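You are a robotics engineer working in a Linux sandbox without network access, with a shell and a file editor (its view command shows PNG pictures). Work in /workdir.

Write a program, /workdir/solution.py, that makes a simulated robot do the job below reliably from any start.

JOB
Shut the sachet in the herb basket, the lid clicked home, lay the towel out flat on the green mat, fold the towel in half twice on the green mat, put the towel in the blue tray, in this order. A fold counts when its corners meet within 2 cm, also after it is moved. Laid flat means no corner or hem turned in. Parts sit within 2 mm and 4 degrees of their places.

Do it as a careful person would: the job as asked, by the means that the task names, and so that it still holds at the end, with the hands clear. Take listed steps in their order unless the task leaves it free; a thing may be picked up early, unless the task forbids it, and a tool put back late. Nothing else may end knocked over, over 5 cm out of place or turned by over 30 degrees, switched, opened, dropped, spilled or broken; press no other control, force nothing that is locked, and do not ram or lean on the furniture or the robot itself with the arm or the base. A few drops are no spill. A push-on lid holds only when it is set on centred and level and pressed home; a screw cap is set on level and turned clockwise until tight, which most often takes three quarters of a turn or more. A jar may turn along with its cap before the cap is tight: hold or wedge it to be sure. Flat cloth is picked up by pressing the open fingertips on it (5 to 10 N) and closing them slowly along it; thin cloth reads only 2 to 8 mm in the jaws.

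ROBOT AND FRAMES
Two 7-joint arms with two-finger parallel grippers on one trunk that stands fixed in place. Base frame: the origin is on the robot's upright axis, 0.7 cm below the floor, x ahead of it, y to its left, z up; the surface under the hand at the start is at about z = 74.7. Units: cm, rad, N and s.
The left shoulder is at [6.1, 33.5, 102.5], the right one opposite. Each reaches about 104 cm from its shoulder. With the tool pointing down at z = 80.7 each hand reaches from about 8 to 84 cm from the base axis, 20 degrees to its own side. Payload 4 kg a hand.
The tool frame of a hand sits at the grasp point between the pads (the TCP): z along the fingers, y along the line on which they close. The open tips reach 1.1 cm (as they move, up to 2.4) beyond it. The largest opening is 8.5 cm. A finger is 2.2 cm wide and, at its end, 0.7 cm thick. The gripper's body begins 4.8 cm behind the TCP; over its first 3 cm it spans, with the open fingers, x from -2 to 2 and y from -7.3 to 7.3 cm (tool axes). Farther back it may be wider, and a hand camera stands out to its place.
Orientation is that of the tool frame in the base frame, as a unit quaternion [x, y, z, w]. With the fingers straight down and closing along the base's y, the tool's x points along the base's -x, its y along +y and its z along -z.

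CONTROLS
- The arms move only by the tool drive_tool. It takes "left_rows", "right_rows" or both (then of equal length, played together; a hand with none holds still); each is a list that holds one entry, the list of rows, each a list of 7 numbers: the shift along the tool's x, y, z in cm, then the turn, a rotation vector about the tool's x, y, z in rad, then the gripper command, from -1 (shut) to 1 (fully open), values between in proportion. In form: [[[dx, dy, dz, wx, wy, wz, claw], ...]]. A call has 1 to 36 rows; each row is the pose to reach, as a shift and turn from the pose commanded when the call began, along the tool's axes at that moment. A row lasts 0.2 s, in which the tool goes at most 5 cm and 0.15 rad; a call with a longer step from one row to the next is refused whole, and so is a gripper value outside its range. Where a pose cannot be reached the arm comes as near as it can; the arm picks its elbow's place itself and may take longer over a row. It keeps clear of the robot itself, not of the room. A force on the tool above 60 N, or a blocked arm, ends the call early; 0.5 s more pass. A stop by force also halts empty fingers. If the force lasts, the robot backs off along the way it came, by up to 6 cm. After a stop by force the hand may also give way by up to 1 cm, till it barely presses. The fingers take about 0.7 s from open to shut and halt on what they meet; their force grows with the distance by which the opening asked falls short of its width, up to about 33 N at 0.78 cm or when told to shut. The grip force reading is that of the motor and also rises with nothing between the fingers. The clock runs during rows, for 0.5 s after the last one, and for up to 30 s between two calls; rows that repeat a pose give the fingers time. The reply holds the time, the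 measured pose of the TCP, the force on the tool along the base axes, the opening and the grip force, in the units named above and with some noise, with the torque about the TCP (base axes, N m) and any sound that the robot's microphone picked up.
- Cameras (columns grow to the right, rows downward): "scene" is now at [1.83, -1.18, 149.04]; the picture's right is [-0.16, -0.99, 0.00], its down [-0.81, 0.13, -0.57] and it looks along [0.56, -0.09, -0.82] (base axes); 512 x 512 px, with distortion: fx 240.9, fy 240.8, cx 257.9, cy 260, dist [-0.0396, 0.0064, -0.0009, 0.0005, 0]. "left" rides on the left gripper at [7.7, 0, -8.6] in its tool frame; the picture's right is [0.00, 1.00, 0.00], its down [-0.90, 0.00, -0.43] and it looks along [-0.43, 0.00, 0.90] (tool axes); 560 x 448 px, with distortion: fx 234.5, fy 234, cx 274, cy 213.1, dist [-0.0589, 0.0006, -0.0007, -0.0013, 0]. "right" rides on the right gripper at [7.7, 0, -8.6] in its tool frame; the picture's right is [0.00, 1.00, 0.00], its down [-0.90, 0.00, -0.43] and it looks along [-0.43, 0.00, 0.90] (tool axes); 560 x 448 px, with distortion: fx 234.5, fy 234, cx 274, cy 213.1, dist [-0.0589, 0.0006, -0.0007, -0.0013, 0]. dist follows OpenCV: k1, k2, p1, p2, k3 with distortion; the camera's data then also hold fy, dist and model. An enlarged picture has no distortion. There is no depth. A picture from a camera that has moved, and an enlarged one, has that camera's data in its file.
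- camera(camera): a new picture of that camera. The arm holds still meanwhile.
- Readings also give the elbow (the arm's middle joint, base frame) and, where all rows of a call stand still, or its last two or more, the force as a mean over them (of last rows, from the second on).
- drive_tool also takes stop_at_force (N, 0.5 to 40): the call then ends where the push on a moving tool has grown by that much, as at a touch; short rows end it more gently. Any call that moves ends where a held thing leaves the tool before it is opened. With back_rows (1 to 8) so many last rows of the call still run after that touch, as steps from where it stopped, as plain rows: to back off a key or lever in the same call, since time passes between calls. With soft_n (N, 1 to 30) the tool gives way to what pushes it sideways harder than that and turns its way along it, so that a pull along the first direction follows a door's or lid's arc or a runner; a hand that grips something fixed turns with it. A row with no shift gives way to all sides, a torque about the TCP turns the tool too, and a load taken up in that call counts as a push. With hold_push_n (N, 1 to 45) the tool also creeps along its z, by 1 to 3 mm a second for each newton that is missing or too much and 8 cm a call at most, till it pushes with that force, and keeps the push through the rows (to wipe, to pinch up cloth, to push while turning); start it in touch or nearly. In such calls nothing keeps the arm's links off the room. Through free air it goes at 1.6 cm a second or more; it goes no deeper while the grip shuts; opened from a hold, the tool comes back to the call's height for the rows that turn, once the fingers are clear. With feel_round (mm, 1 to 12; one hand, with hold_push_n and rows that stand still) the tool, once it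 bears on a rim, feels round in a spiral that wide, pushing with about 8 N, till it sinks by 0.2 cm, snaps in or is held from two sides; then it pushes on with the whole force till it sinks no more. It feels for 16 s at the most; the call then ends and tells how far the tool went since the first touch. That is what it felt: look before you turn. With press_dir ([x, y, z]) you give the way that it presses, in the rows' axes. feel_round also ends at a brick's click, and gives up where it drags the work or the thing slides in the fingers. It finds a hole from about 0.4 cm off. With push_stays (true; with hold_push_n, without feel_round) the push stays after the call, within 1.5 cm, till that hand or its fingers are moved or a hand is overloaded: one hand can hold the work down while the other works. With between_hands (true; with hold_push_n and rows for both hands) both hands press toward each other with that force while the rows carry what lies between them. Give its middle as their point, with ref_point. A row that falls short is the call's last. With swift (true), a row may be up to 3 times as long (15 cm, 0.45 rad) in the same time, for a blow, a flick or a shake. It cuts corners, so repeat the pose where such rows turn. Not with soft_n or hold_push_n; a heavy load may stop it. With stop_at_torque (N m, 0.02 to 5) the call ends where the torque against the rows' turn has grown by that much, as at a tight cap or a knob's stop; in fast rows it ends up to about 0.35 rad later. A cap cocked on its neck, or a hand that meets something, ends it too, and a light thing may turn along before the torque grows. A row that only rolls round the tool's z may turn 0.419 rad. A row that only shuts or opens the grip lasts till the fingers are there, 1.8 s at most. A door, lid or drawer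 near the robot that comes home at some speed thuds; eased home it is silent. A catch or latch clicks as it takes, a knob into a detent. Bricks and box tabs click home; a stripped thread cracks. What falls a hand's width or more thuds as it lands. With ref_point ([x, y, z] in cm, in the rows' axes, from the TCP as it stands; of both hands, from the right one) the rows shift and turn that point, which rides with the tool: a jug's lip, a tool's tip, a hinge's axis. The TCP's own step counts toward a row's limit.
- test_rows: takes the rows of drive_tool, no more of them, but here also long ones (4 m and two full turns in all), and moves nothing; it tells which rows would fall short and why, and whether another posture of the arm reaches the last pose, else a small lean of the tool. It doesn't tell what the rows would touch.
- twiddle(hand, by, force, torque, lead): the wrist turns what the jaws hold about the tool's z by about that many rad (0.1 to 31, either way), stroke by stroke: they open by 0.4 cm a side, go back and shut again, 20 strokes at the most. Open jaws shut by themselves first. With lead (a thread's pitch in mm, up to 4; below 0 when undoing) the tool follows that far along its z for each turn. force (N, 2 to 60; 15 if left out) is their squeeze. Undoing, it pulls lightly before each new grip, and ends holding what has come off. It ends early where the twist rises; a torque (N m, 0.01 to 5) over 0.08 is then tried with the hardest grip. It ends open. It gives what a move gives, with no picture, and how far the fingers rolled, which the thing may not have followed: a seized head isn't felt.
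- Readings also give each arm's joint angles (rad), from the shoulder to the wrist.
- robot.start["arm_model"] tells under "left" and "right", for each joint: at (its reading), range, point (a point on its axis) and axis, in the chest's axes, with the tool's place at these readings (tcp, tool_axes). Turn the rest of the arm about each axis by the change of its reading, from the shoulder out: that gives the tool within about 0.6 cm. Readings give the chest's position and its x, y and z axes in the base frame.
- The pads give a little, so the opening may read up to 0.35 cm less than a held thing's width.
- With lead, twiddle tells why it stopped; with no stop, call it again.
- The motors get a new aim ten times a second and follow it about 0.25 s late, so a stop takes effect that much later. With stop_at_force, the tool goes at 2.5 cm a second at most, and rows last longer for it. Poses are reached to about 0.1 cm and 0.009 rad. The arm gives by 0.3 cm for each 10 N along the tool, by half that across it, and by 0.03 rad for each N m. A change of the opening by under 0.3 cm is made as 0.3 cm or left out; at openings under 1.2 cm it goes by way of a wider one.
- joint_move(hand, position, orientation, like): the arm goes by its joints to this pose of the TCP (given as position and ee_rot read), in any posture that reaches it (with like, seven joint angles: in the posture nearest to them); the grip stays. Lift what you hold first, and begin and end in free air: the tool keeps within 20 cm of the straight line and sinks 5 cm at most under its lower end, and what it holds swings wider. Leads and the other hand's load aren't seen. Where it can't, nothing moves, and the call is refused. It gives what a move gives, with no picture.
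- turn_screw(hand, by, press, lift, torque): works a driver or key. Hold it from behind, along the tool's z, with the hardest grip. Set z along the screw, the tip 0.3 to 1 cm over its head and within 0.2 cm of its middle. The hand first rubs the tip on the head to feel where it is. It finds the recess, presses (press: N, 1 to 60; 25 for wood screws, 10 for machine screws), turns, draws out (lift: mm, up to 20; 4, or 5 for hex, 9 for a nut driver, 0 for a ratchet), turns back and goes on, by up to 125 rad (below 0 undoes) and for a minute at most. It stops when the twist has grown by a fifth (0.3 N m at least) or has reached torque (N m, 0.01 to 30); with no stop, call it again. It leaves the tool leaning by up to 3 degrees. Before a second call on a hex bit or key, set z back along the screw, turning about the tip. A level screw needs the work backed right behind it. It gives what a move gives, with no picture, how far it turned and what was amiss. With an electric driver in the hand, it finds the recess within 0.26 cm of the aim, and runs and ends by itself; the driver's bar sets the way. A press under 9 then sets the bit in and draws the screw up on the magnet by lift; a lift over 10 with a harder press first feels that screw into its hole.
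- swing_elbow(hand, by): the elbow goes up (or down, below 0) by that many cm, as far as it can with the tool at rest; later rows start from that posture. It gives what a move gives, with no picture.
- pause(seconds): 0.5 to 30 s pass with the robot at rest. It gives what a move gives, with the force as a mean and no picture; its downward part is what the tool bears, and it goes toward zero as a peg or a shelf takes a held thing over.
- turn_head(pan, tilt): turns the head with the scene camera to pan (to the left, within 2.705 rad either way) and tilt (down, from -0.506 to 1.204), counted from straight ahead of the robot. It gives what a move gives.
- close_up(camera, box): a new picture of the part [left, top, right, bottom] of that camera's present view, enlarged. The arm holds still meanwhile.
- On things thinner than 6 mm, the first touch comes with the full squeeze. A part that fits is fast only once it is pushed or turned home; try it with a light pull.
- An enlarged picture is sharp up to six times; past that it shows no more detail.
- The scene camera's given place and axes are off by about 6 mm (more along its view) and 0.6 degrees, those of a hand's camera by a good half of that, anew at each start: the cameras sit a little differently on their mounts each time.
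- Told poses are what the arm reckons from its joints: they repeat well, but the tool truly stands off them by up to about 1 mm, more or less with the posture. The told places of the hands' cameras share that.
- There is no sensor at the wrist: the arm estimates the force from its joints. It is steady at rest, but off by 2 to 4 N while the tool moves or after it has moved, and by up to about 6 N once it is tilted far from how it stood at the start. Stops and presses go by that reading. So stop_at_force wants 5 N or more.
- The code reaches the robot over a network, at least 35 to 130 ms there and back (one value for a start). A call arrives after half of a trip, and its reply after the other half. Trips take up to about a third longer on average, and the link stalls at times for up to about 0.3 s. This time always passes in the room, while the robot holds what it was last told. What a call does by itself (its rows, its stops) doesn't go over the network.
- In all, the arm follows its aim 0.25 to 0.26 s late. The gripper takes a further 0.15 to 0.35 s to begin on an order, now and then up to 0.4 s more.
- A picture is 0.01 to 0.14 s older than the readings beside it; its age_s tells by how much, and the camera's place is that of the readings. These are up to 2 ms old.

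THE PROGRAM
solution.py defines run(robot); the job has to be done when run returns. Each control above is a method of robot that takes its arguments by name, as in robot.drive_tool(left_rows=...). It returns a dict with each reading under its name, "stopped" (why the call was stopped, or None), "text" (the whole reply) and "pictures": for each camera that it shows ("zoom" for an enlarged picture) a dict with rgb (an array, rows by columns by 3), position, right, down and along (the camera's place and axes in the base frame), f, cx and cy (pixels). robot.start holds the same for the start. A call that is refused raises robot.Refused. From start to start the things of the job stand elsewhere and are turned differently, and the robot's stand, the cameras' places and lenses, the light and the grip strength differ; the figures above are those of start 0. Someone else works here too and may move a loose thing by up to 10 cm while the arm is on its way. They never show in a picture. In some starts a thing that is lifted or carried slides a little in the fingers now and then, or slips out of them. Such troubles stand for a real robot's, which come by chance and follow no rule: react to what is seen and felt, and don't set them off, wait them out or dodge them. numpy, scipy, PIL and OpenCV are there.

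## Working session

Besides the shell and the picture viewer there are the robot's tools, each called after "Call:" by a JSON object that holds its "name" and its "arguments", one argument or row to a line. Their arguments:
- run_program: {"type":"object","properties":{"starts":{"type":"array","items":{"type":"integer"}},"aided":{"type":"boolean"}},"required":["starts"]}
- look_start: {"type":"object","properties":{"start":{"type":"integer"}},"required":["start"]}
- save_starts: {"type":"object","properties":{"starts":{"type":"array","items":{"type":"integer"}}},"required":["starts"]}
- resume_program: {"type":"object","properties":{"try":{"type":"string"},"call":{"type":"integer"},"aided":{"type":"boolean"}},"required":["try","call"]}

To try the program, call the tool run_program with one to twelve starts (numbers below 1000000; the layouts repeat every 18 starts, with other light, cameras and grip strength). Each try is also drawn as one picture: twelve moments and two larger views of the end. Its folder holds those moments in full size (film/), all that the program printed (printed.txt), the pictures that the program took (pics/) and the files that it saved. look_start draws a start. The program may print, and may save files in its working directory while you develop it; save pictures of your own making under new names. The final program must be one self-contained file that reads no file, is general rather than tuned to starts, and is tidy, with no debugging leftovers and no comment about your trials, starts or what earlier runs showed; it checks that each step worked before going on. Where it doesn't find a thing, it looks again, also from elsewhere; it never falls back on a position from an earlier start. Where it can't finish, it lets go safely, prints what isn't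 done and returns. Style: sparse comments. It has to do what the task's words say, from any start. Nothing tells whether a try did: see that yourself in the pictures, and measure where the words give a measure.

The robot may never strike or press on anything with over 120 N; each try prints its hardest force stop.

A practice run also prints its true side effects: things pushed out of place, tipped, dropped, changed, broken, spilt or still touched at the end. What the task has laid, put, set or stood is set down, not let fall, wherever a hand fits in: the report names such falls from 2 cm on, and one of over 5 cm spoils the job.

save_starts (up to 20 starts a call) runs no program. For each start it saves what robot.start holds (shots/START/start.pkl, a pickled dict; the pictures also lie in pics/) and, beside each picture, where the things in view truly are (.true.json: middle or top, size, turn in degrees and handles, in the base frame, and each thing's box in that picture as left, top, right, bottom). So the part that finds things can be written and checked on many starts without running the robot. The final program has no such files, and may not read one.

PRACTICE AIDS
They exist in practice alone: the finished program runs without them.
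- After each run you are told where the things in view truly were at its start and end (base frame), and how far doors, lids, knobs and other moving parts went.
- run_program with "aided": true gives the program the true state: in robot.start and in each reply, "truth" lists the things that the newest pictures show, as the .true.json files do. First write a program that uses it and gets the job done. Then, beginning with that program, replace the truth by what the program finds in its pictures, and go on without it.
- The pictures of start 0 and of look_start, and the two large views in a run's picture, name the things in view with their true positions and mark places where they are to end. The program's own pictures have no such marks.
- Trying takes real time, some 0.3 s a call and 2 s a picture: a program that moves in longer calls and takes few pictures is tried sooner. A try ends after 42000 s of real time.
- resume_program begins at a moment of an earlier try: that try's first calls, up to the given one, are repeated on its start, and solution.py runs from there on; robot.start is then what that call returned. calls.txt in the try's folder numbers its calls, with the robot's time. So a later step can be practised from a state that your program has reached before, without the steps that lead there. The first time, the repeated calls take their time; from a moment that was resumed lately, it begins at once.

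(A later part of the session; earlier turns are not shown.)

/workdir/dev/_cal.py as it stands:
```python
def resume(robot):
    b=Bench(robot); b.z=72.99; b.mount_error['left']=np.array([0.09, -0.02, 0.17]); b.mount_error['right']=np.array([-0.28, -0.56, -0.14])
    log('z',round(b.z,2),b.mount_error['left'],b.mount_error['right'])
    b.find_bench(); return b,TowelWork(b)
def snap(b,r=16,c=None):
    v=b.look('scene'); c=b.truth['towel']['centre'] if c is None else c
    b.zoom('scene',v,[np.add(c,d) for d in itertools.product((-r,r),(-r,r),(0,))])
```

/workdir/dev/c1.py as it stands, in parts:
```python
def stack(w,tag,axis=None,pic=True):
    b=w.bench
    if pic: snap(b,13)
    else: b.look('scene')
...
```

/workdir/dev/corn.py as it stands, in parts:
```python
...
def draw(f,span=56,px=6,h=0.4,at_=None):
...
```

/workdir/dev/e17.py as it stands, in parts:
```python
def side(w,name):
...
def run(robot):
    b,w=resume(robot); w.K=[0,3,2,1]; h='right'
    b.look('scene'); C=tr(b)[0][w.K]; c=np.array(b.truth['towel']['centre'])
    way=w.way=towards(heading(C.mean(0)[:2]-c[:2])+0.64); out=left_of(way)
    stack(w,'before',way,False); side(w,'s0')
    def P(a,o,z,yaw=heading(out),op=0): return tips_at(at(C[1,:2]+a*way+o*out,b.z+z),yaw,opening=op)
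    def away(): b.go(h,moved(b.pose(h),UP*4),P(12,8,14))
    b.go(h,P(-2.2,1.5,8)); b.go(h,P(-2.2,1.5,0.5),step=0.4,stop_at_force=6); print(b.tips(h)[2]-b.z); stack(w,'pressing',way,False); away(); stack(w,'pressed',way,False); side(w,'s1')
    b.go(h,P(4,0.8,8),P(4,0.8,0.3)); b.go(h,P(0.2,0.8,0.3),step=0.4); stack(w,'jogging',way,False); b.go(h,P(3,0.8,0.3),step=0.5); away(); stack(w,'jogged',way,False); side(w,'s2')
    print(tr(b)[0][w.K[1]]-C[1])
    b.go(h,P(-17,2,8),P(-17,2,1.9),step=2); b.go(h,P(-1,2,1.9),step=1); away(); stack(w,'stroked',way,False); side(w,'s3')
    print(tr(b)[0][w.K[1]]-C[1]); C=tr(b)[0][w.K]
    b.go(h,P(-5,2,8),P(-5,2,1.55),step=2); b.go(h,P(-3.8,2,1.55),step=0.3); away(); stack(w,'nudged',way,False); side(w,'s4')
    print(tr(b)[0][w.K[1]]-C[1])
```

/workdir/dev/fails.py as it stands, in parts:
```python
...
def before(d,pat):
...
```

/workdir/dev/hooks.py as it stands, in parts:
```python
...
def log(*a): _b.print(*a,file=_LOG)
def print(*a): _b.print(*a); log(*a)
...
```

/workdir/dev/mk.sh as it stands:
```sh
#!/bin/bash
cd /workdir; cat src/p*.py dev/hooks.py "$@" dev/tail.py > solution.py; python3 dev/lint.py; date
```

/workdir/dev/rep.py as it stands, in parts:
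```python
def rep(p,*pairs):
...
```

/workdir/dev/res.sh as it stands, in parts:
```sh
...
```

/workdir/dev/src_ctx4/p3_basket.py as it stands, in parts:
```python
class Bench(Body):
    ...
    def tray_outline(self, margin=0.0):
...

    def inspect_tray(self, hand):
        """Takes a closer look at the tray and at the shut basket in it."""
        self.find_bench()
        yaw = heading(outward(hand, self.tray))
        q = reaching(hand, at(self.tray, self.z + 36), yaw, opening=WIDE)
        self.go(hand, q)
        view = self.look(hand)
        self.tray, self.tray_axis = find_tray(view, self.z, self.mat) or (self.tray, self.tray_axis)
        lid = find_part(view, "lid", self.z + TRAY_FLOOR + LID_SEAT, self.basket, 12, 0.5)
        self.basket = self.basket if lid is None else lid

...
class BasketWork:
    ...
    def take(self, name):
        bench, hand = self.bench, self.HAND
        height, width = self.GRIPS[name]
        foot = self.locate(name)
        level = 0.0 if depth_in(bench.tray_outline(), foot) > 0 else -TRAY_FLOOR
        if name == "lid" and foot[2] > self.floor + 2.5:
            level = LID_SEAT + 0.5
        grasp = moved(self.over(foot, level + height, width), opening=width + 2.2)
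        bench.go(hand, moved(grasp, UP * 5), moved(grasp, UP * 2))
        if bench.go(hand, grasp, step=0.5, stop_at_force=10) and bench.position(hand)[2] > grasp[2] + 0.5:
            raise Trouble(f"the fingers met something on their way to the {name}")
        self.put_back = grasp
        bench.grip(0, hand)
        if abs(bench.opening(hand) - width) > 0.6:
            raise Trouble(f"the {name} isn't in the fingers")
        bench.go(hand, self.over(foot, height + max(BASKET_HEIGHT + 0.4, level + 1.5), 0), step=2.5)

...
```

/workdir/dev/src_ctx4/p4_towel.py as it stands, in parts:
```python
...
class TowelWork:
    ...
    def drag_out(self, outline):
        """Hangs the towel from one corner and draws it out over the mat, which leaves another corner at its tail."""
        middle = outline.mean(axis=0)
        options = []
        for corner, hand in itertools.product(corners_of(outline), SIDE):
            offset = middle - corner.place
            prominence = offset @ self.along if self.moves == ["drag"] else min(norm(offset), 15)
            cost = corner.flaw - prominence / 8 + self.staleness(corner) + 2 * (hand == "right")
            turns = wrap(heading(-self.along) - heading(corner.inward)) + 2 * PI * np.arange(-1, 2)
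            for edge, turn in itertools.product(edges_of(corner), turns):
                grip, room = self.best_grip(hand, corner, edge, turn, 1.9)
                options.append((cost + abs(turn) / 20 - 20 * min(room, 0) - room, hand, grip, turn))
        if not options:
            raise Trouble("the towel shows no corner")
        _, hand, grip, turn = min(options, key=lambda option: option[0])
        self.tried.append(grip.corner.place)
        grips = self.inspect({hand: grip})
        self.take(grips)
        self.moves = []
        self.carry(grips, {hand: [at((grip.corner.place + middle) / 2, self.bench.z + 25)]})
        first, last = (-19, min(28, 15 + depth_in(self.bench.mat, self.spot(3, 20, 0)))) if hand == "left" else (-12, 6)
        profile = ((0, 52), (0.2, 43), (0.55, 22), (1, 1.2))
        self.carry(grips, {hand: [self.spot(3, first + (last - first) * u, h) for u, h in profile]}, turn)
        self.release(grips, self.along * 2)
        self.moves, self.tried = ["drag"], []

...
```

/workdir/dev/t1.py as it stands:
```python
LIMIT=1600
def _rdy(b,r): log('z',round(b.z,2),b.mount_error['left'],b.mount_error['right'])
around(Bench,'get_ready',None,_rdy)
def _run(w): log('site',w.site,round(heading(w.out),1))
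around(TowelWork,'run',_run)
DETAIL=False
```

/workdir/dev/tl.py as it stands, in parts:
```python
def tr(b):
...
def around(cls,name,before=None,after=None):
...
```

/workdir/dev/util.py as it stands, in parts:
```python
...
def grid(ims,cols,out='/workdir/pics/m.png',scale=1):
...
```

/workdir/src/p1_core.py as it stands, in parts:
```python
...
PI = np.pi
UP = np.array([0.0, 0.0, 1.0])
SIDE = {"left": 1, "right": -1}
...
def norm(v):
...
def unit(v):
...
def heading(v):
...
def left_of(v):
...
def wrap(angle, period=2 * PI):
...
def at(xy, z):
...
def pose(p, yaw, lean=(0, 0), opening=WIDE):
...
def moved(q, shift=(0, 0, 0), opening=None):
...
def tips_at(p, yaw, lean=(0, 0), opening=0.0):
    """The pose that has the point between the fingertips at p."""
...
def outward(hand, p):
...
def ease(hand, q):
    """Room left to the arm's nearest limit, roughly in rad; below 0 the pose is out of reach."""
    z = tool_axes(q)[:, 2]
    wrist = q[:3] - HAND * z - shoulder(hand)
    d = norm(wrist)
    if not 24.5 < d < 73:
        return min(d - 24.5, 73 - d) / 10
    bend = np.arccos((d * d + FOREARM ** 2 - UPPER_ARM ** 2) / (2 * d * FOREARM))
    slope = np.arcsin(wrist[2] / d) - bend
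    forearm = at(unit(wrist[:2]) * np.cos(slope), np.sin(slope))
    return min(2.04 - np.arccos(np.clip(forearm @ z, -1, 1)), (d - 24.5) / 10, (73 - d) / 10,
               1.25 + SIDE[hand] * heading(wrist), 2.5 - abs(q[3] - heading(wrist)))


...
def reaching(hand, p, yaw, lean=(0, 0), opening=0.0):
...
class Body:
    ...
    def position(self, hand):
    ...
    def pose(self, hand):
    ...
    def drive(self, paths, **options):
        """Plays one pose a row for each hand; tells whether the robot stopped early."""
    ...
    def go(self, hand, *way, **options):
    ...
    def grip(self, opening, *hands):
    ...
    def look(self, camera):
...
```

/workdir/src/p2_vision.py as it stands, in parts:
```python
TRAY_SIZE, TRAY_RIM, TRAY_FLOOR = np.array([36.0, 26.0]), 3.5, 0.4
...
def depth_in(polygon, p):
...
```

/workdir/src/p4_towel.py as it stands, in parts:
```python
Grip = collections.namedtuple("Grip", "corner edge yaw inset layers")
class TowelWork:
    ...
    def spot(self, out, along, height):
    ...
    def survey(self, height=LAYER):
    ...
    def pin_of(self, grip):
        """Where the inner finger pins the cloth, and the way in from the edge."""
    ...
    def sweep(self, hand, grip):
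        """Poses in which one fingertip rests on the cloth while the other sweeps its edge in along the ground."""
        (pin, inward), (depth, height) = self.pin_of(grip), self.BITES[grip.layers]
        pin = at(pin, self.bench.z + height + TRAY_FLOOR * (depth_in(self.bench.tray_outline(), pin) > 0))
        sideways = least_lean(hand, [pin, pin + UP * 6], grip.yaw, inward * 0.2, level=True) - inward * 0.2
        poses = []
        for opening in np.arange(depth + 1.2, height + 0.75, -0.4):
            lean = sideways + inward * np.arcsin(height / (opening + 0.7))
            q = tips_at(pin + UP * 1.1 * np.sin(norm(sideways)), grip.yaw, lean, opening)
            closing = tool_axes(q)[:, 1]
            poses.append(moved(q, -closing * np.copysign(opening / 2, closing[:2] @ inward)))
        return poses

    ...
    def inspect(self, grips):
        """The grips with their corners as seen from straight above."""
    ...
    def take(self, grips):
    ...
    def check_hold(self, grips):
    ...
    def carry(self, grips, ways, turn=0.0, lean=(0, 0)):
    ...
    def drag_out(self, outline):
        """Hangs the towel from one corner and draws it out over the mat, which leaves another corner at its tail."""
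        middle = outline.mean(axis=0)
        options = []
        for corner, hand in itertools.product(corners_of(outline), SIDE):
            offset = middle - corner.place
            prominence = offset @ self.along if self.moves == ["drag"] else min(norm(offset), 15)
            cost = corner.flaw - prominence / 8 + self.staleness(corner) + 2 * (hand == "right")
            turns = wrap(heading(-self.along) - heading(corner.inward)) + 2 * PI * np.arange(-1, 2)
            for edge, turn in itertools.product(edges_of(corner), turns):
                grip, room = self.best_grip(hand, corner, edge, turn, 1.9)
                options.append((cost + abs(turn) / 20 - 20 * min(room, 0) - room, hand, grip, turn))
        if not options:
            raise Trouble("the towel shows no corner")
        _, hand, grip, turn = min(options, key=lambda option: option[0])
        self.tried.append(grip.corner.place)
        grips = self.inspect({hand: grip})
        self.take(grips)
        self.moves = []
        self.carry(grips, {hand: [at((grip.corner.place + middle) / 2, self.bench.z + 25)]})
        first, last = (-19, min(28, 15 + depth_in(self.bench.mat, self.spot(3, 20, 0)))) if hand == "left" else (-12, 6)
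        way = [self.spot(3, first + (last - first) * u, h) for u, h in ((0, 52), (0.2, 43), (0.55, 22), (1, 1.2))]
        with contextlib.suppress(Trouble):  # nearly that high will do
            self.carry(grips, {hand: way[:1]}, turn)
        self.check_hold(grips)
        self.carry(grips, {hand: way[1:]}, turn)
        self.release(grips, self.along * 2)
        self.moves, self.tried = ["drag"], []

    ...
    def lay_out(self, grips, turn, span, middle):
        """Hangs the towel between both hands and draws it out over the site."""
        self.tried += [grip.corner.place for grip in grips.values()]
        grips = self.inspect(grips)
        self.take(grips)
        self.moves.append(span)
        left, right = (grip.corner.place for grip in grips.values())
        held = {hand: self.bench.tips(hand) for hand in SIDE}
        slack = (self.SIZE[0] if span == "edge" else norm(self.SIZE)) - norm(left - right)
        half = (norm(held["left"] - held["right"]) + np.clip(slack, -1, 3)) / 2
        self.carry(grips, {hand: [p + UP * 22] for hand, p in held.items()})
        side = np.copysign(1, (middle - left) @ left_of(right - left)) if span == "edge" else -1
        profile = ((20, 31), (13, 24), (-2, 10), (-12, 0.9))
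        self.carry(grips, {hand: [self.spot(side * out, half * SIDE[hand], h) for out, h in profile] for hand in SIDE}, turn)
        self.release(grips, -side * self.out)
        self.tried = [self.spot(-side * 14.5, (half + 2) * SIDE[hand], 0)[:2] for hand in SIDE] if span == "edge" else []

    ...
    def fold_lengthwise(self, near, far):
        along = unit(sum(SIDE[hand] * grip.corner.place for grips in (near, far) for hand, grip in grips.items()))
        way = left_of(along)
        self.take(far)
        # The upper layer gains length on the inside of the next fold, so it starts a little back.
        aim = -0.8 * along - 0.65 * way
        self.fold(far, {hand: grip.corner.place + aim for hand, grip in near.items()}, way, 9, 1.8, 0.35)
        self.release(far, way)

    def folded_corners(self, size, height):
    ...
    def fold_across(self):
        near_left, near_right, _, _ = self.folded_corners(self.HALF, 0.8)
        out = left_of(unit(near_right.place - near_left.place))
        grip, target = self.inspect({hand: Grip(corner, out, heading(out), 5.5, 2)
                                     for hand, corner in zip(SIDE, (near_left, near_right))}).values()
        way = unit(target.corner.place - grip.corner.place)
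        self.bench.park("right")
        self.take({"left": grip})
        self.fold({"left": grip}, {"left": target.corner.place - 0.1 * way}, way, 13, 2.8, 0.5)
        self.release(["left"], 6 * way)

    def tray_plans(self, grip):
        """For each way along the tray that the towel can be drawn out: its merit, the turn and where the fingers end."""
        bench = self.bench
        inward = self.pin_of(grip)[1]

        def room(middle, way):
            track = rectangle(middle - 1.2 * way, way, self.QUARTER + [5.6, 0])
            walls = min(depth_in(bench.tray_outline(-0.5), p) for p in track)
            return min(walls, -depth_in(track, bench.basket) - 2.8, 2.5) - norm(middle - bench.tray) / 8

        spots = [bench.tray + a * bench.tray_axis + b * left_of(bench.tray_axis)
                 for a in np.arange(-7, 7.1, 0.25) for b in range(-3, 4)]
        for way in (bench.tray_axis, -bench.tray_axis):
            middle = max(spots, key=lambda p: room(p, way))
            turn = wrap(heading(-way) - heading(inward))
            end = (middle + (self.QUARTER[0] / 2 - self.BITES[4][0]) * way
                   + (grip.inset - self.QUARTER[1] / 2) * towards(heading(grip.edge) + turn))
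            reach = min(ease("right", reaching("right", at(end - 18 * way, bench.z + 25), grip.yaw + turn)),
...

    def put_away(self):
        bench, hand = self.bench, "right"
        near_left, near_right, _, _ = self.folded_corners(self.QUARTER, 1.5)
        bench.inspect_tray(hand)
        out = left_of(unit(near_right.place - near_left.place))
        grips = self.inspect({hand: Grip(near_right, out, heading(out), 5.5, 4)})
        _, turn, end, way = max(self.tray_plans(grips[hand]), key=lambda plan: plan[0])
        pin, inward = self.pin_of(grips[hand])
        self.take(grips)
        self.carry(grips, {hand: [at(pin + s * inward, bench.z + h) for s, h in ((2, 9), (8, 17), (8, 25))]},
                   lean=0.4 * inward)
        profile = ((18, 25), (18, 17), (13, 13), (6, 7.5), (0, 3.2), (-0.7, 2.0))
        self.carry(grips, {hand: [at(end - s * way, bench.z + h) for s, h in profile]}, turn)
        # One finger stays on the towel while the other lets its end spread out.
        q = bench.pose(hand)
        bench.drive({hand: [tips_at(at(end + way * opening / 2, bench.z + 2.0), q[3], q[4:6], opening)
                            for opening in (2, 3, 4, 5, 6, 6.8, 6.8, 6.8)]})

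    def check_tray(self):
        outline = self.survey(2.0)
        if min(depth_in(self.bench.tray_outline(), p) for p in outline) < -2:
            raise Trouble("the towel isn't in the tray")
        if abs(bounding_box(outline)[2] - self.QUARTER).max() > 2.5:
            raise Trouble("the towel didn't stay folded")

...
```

View /workdir/pics/m.png

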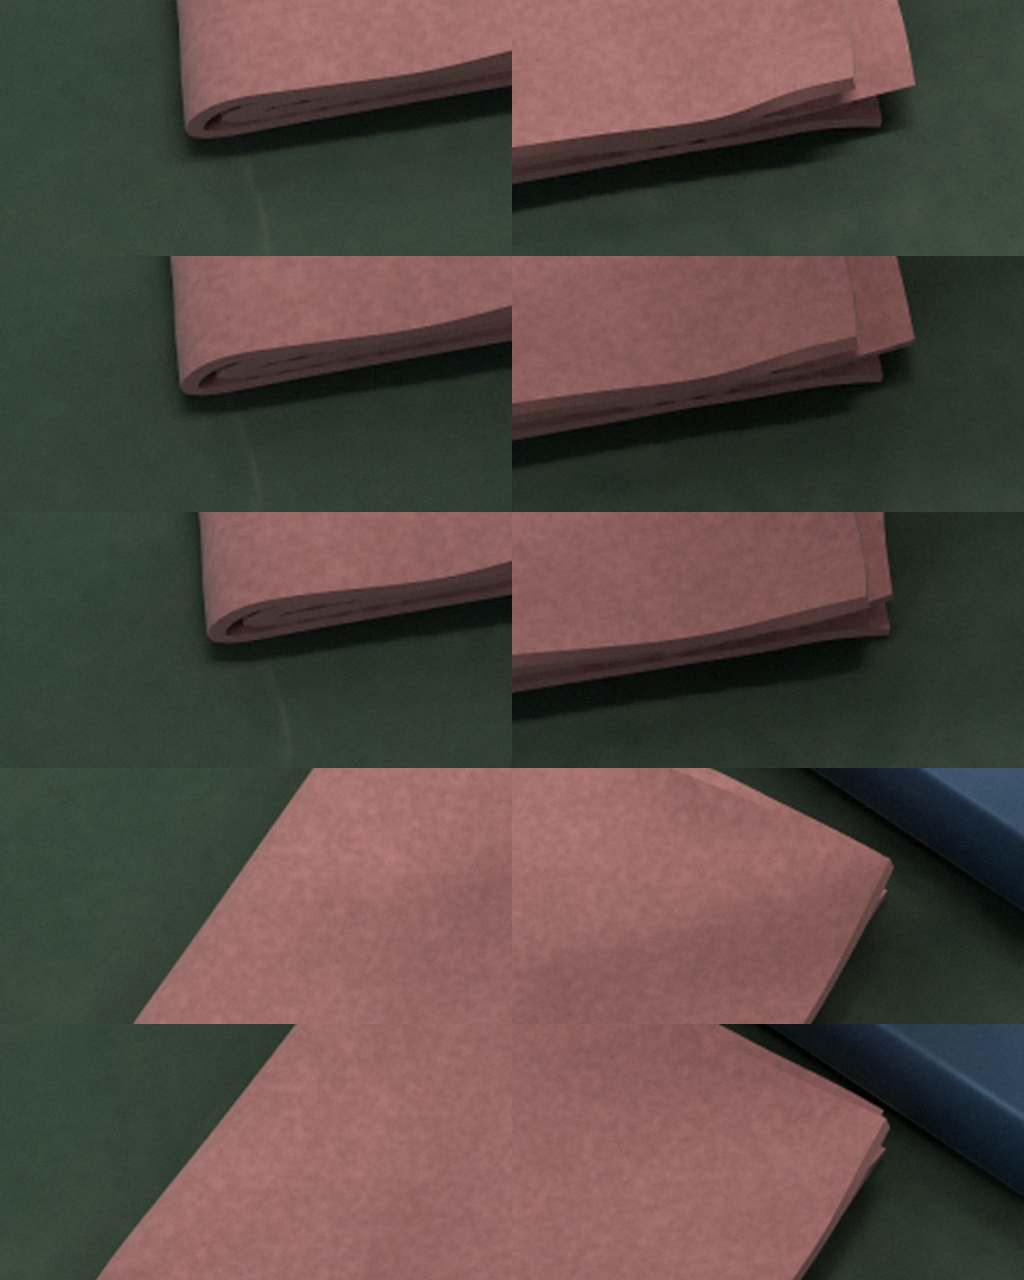

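```bash
cd /workdir && python3 - <<'E'
s=open('dev/e17.py').read()
s=s[:s.index("    b.go(h,P(-2.2,1.5,8))")]+'''    def jog(a0,o0,a1,o1,yaw,tag,n):
        nonlocal C
        b.go(h,P(a0,o0,8,yaw),P(a0,o0,0.3,yaw)); b.go(h,P(a1,o1,0.3,yaw),step=0.4); stack(w,tag+' ing',way,False); b.go(h,P(a0,o0,0.3,yaw),step=1); away(); stack(w,tag,way,False); print(((tr(b)[0][w.K[1]]-C[1])[:2]@np.array([out,way]).T)); side(w,n); C=tr(b)[0][w.K]
    jog(3,1.2,-0.8,1.2,heading(out),'end 1.5','s1')
    jog(-1.2,-3,-1.2,0.3,heading(out)-PI/2,'side 1','s2')
    jog(3,1.2,-2.3,1.2,heading(out),'end 3','s3')
    jog(-1.2,-3,-1.2,1.8,heading(out)-PI/2,'side 2.5','s4')
'''
open('dev/e18.py','w').write(s)
E
dev/res.sh 043_start15 dev/c1.py dev/e18.py
```

```text
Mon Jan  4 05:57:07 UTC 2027
```

Call:
{"name": "resume_program", "arguments": {
  "try": "043_start15",
  "call": 150,
  "aided": true
}}

```text
start 15: the program ran to its end; ended at 331 s after 42 calls; force stops 0; side effects: none; picture: runs/047_start15/film.png
truly, at the start (base frame, cm): herb sachet middle [35.4, -50.6, 75.0], turned 122.0 degrees; basket lid middle [39.7, -57.1, 74.8], turned 122.0 degrees; towel middle [50.2, 9.6, 75.1], its own corners [[61.2, 8.2, 73.3], [55.7, 1.6, 73.3], [52.6, 2.2, 74.6], [49.3, 23.2, 73.3]], 27% lying open; green mat top [62.4, -17.6, 73.0], turned -92.0 degrees; return tray top [46.6, -44.0, 73.4], turned 122.0 degrees; blue tray middle [46.6, -44.0, 74.8], turned 122.0 degrees; herb basket middle [31.3, -44.4, 75.6], turned 122.0 degrees
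truly, at the end (base frame, cm): basket lid middle [31.4, -44.5, 78.4], turned 122.0 degrees; towel middle [45.1, -5.2, 74.2], its own corners [[38.1, -13.6, 75.8], [38.7, -14.8, 74.6], [38.9, -14.4, 73.9], [38.2, -14.1, 73.3]], 26% lying open; green mat top [62.4, -17.6, 73.0], turned -92.0 degrees; return tray top [46.6, -44.0, 73.4], turned 122.0 degrees; blue tray middle [46.6, -44.0, 74.8], turned 122.0 degrees; herb basket middle [31.4, -44.5, 75.6], turned 122.0 degrees
before (0.7 0.5 0.8) (0.3 1.0 1.3) (0.0 -0.7 2.7) max 1.7 top 3.8
end 1.5 ing (0.8 0.1 0.6) (0.6 0.2 1.5) (-0.0 -0.2 3.0) max 0.9 top 5.0
end 1.5 (0.8 0.1 0.7) (0.4 0.5 1.3) (-0.2 -0.5 2.4) max 1.2 top 3.7
[-0.04 -0.4 ]
side 1 ing (0.6 0.1 0.6) (0.5 0.3 1.2) (0.6 -0.7 2.8) max 1.0 top 3.7
side 1 (0.7 0.1 0.7) (0.4 0.5 1.2) (-0.1 -0.6 2.4) max 1.2 top 3.7
[0.74 0.33]
end 3 ing (0.7 0.1 0.5) (0.7 0.2 1.5) (0.0 -0.6 2.4) max 1.1 top 5.4
end 3 (0.7 0.3 0.6) (0.6 0.6 1.3) (-0.3 -0.5 2.4) max 1.4 top 3.6
[-0.28 -0.78]
side 2.5 ing (0.6 0.2 0.7) (0.6 0.5 1.3) (0.9 -0.5 3.7) max 1.1 top 4.0
side 2.5 (0.7 0.2 0.6) (0.6 0.6 1.3) (-0.1 -0.5 2.5) max 1.3 top 3.6
[2.16 0.49]
real 95
```

```bash
cd /workdir && python3 -c "
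import cv2,glob,numpy as np
cv2.imwrite('pics/m.png',cv2.resize(np.vstack([cv2.imread(f) for f in sorted(glob.glob('runs/047*/s?.png'))]),None,fx=.7,fy=.7))"
```

```text
(no output)
```

View /workdir/pics/m.png

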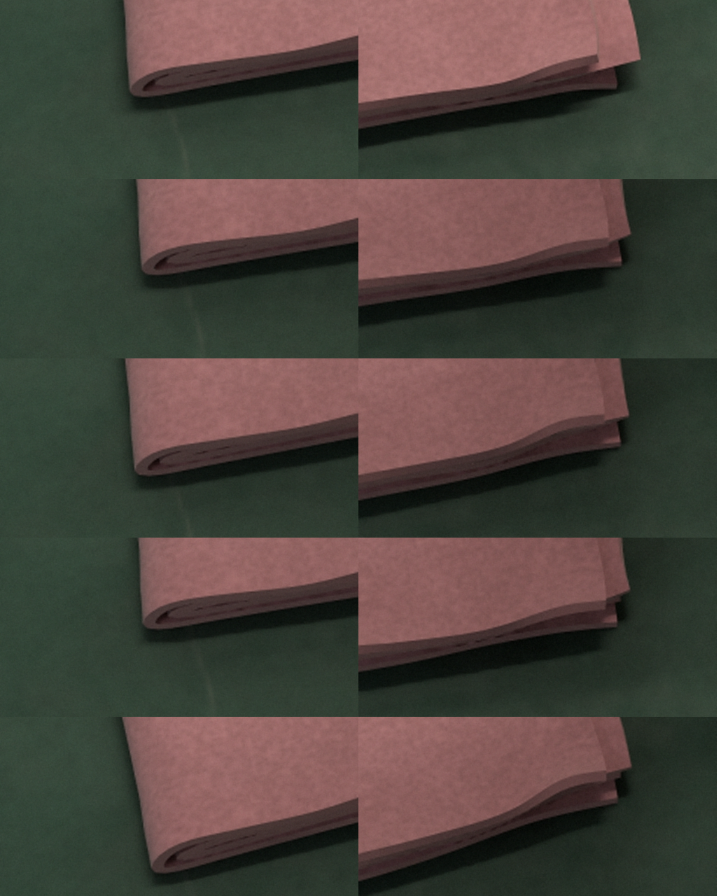

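```bash
cd /workdir && cat dev/ds.py; cat > /tmp/b.py <<'E'
import sys; sys.path.insert(0,'/workdir/dev')
from fails import *
ims=[]
for d in ['045_start18','045_start6','045_start12','043_start7','043_start9','043_start16','043_start8']:
    d='runs/'+d
    L=[l for l in open(d+'/log.txt') if l.startswith(('>> open','>> take'))]
    B=before(d,'^>> open'); j=-1
    for i,l in enumerate(L):
        if l.startswith('>> open'):
            j+=1
            if 0<i<len(L)-1 and L[i-1].count(':c')==2 and L[i+1].count(':c')==1 and L[i-2].split()[2]!=l.split()[2]:
                p,k=B[j]; r=draw(p[k]); ims.append(r[0] if isinstance(r,tuple) else r)
print(len(ims)); grid(ims[:15],5,scale=0.95)
E
python3 /tmp/b.py
```

```text
import sys; sys.path.insert(0,'/workdir/dev')
from corn import *
def surveys(d):
    L=open(d+'/log.txt').read()
    pics=sorted((p for p in glob.glob(d+'/pics/*.png') if '/000_' not in p),key=lambda p:int(os.path.basename(p).split('_')[0]))
    lines=[l for l in L.split('\n') if re.match(r'#\d+ (camera|close_up)',l)]
    m=re.search(r'^z ([\d.]+)',L,re.M)
    for p,l in zip(pics,lines):
        if 'close_up scene (' in l:
            C,op,top=ast.literal_eval(l[l.index('('):]); yield p,float(m[1]),np.array(C),op
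if __name__=='__main__':
    D=pickle.load(open('/workdir/dev/ds.pkl','rb')) if os.path.exists('/workdir/dev/ds.pkl') else {}
    for d in sys.argv[1:]:
        for p,z,C,op in surveys(d):
            if p not in D:
                v=View(loadpic(p)); o=find_towel(v,z+.45,BIG)
                if o is not None: D[p]=(o,C,v.on_plane(v.project(C),z+.45),op,z)
    pickle.dump(D,open('/workdir/dev/ds.pkl','wb')); print(len(D))
19
```

View /workdir/pics/m.png

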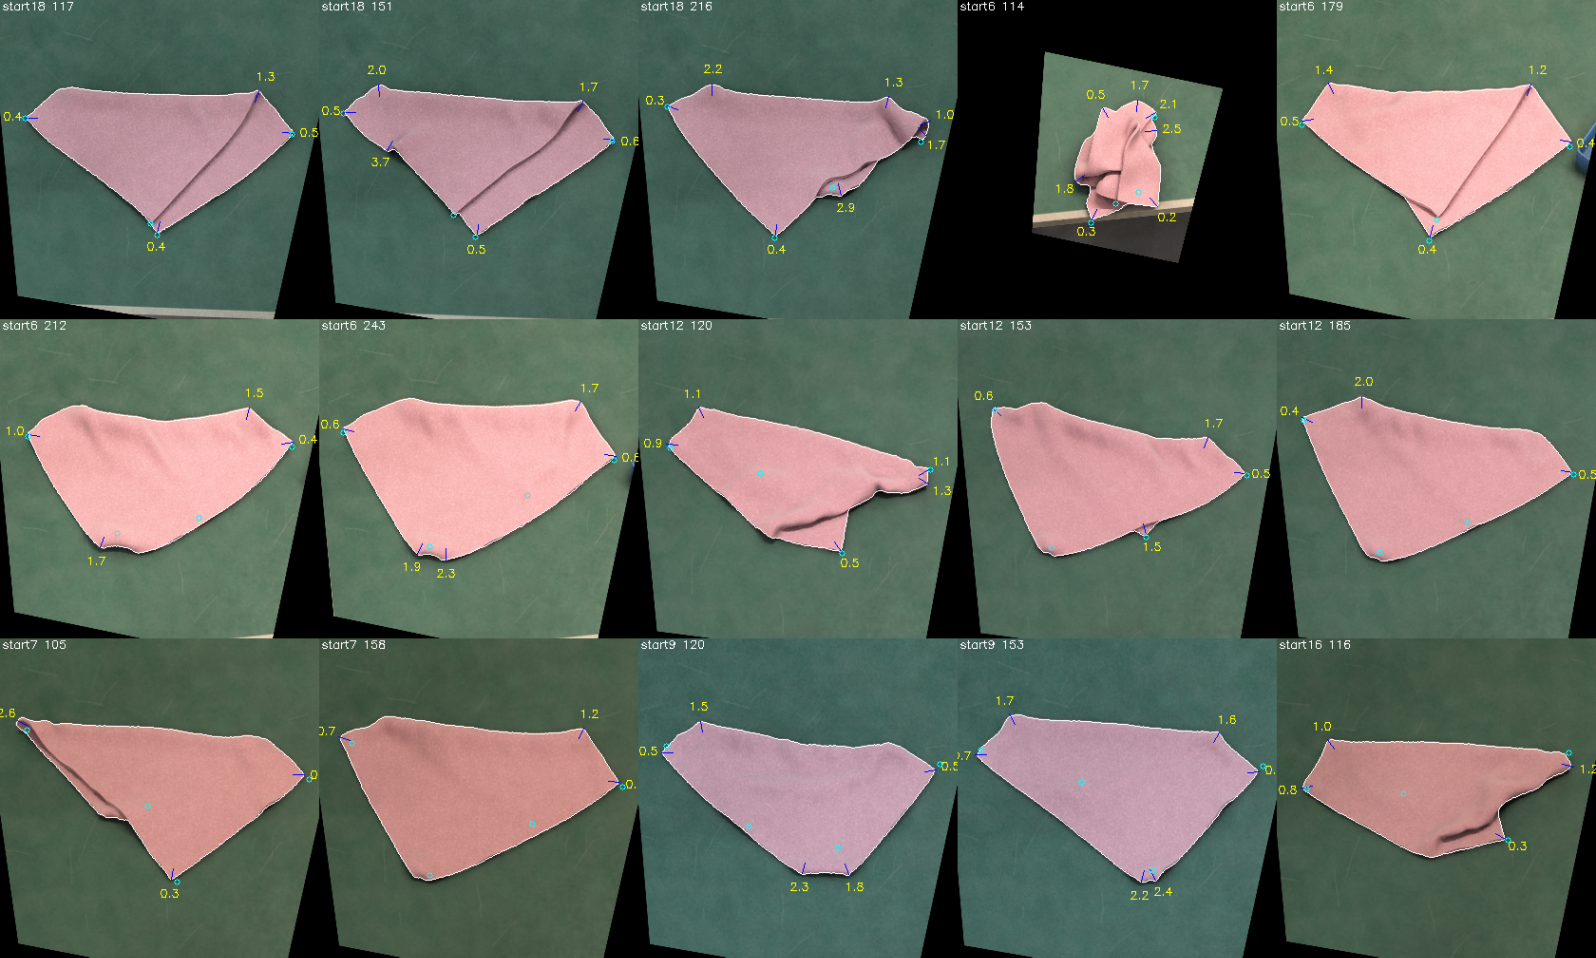

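```bash
cd /workdir && PYTHONPATH=dev python3 - <<'E'
from rep import rep
s=open('src/p4_towel.py').read()
a=s.index('    def put_away'); b=s.index('    def check_tray')
s=s[:a]+'''    def put_away(self):
        bench, hand = self.bench, "right"
        near_left, corner, _, _ = self.folded_corners(self.QUARTER, 1.5)
        bench.inspect_tray(hand)
        out = left_of(unit(corner.place - near_left.place))
        corner = self.square_up(hand, corner, out)
        grips = self.inspect({hand: Grip(corner, out, heading(out), 5.5, 4)})
        _, turn, end, way = max(self.tray_plans(grips[hand]), key=lambda plan: plan[0])
        pin, inward = self.pin_of(grips[hand])
        self.take(grips)
        self.carry(grips, {hand: [at(pin + s * inward, bench.z + h) for s, h in ((2, 9), (8, 17), (8, 25))]},
                   lean=0.4 * inward)
        profile = ((18, 25), (18, 17), (13, 13), (6, 7.5), (0, 3.2), (-0.7, 2.0))
        self.carry(grips, {hand: [at(end - s * way, bench.z + h) for s, h in profile]}, turn)
        # One finger stays on the towel while the other lets its end spread out, then slides it clear of the wall.
        q = bench.pose(hand)
        steps = [(opening, 0) for opening in (2, 3, 4, 5, 6, 6.8, 6.8, 6.8)] + [(6.8, back) for back in (0.8, 1.6, 2.4)]
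        bench.drive({hand: [tips_at(at(end + way * (opening / 2 - back), bench.z + 2.0), q[3], q[4:6], opening)
                            for opening, back in steps]})
        with contextlib.suppress(Trouble):
            bench.go(hand, moved(bench.pose(hand), UP * 7))
            self.square_up(hand, corner._replace(place=end + 3.5 * way - 5.5 * left_of(way)), left_of(way))

'''+s[b:]
open('src/p4_towel.py','w').write(s)
rep('src/p4_towel.py',
'''    def tray_plans(''','''    def square_up(self, hand, corner, edge):
        """Taps the layers that stand out at the open end back into line with the others."""
        bench, way = self.bench, -left_of(edge)
        ahead = heading(outward(hand, corner.place))
        yaw = ahead + wrap(heading(way) - ahead, PI)
        corner = self.inspect({hand: Grip(corner, edge, yaw, 0, 4)})[hand].corner
        above, ready, beside, home = (
            reaching(hand, at(corner.place + 1.1 * edge + s * way, bench.ground(corner.place) + h), yaw)
            for s, h in ((2.3, 9), (2.3, 4.5), (2.3, 0.3), (-0.5, 0.3)))
        bench.grip(0, hand)
        bench.go(hand, above, ready)
        bench.go(hand, beside, step=0.5, stop_at_force=8)
        if bench.position(hand)[2] < beside[2] + 0.3:
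            bench.go(hand, home, beside, step=0.5, stop_at_force=10)
        bench.go(hand, above)
        return corner

    def tray_plans(''',
'''self.bench.z + height + TRAY_FLOOR * (depth_in(self.bench.tray_outline(), pin) > 0))''','self.bench.ground(pin) + height)',
'''        self.take(far)
        # The upper layer gains length on the inside of the next fold, so it starts a little back.
        aim = -0.8 * along - 0.65 * way
''','''        skew = np.mean([far[hand].corner.place - near[hand].corner.place for hand in SIDE], axis=0) @ along
        self.take(far)
        # The upper layer gains length on the inside of the next fold, so it starts a little back.
        aim = (skew / 2 - 0.4) * along - 0.7 * way
''',
'target.corner.place - 0.1 * way','target.corner.place - 0.3 * way',
'''        profile = ((20, 31), (13, 24), (-2, 10), (-12, 0.9))
''','''        profile = [(20, 31), (13, 24)] if span == "edge" else [(19, 37), (19, 31), (10, 25)]
        profile += [(-2, 10), (-12, 0.9)]
''',
'''        way = [self.spot(3, first + (last - first) * u, h) for u, h in ((0, 52), (0.2, 43), (0.55, 22), (1, 1.2))]
        with contextlib.suppress(Trouble):  # nearly that high will do
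            self.carry(grips, {hand: way[:1]}, turn)
        self.check_hold(grips)
        self.carry(grips, {hand: way[1:]}, turn)
''','''        profile = ((0, 52), (0.2, 43), (0.55, 22), (1, 1.2))
        self.carry(grips, {hand: [self.spot(3, first + (last - first) * u, h) for u, h in profile]}, turn)
''')
rep('src/p3_basket.py','''    def inspect_tray(''','''    def ground(self, p):
        return self.z + TRAY_FLOOR * (depth_in(self.tray_outline(), p) > 0)

    def inspect_tray(''',
'level = 0.0 if depth_in(bench.tray_outline(), foot) > 0 else -TRAY_FLOOR','level = bench.ground(foot) - self.floor')
rep('src/p1_core.py','min(2.04 - np.arccos','min(1.9 - np.arccos')
E
grep -h -B3 -A1 '^home left' runs/045_start10/log.txt | cut -c1-150 | tail -6; grep -c '^home' runs/04[35]*/log.txt | tr '\n' ' ' | sed 's/runs.//g; s/.log.txt//g'
cat >> dev/t1.py <<'E'
def _sq(w,hand,corner,edge):
    w.bench.look('scene'); C=tr(w.bench)[0][w.K]; M=np.array([edge,-left_of(edge)]).T
    log('>> J',''.join('(%.1f %.1f)'%tuple((C[k]-C[1])[:2]@M) for k in (2,3,0)),'%.1f'%max(norm((a-b)[:2]) for a in C for b in C))
around(TowelWork,'square_up',_sq,lambda w,r,*a:_sq(w,*a))
E
cat > dev/nb.py <<'E'
def _skip(s):
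    s.survey('basket'); s.bench.basket=s.places['basket']
E
sed -i 's/LIMIT=1600/LIMIT=2200/' dev/t1.py; dev/mk.sh dev/tl.py dev/t1.py
```

```text
--
#76 t=136.5 | L [52.88, 5.84, 81.94] F[2.2, 2.2, -0.5] o=0.49 g=26.8
#77 t=138.1 | L [52.76, 5.84, 81.88] F[2.66, 1.24, -1.0] o=4.98 g=0.1 | R [32.99, -49.86, 103.9] F[-1.58, 0.78, -0.09] o=5.02 g=0.0
#78 t=143.1 | L [33.31, 50.09, 104.19] F[0.0, 0.8, -1.1] o=8.47 g=0.1
home left [-1.43  0.12 -0.95  1.8   0.1   1.27  0.16]
#79 t=145.9 | L [33.0, 50.04, 104.03] F[1.1, 0.7, -1.7] o=8.47 g=0.1
043_start0:2 043_start1:3 043_start13:2 043_start15:3 043_start16:4 043_start2:3 043_start4:3 043_start5:3 043_start6:2 043_start7:3 043_start8:5 043_start9:3 045_start10:3 045_start11:3 045_start12:2 045_start14:3 045_start15:5 045_start17:2 045_start18:2 045_start3:4 045_start4:2 045_start5:5 045_start6:4 045_start8:4 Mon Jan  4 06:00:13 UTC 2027
```

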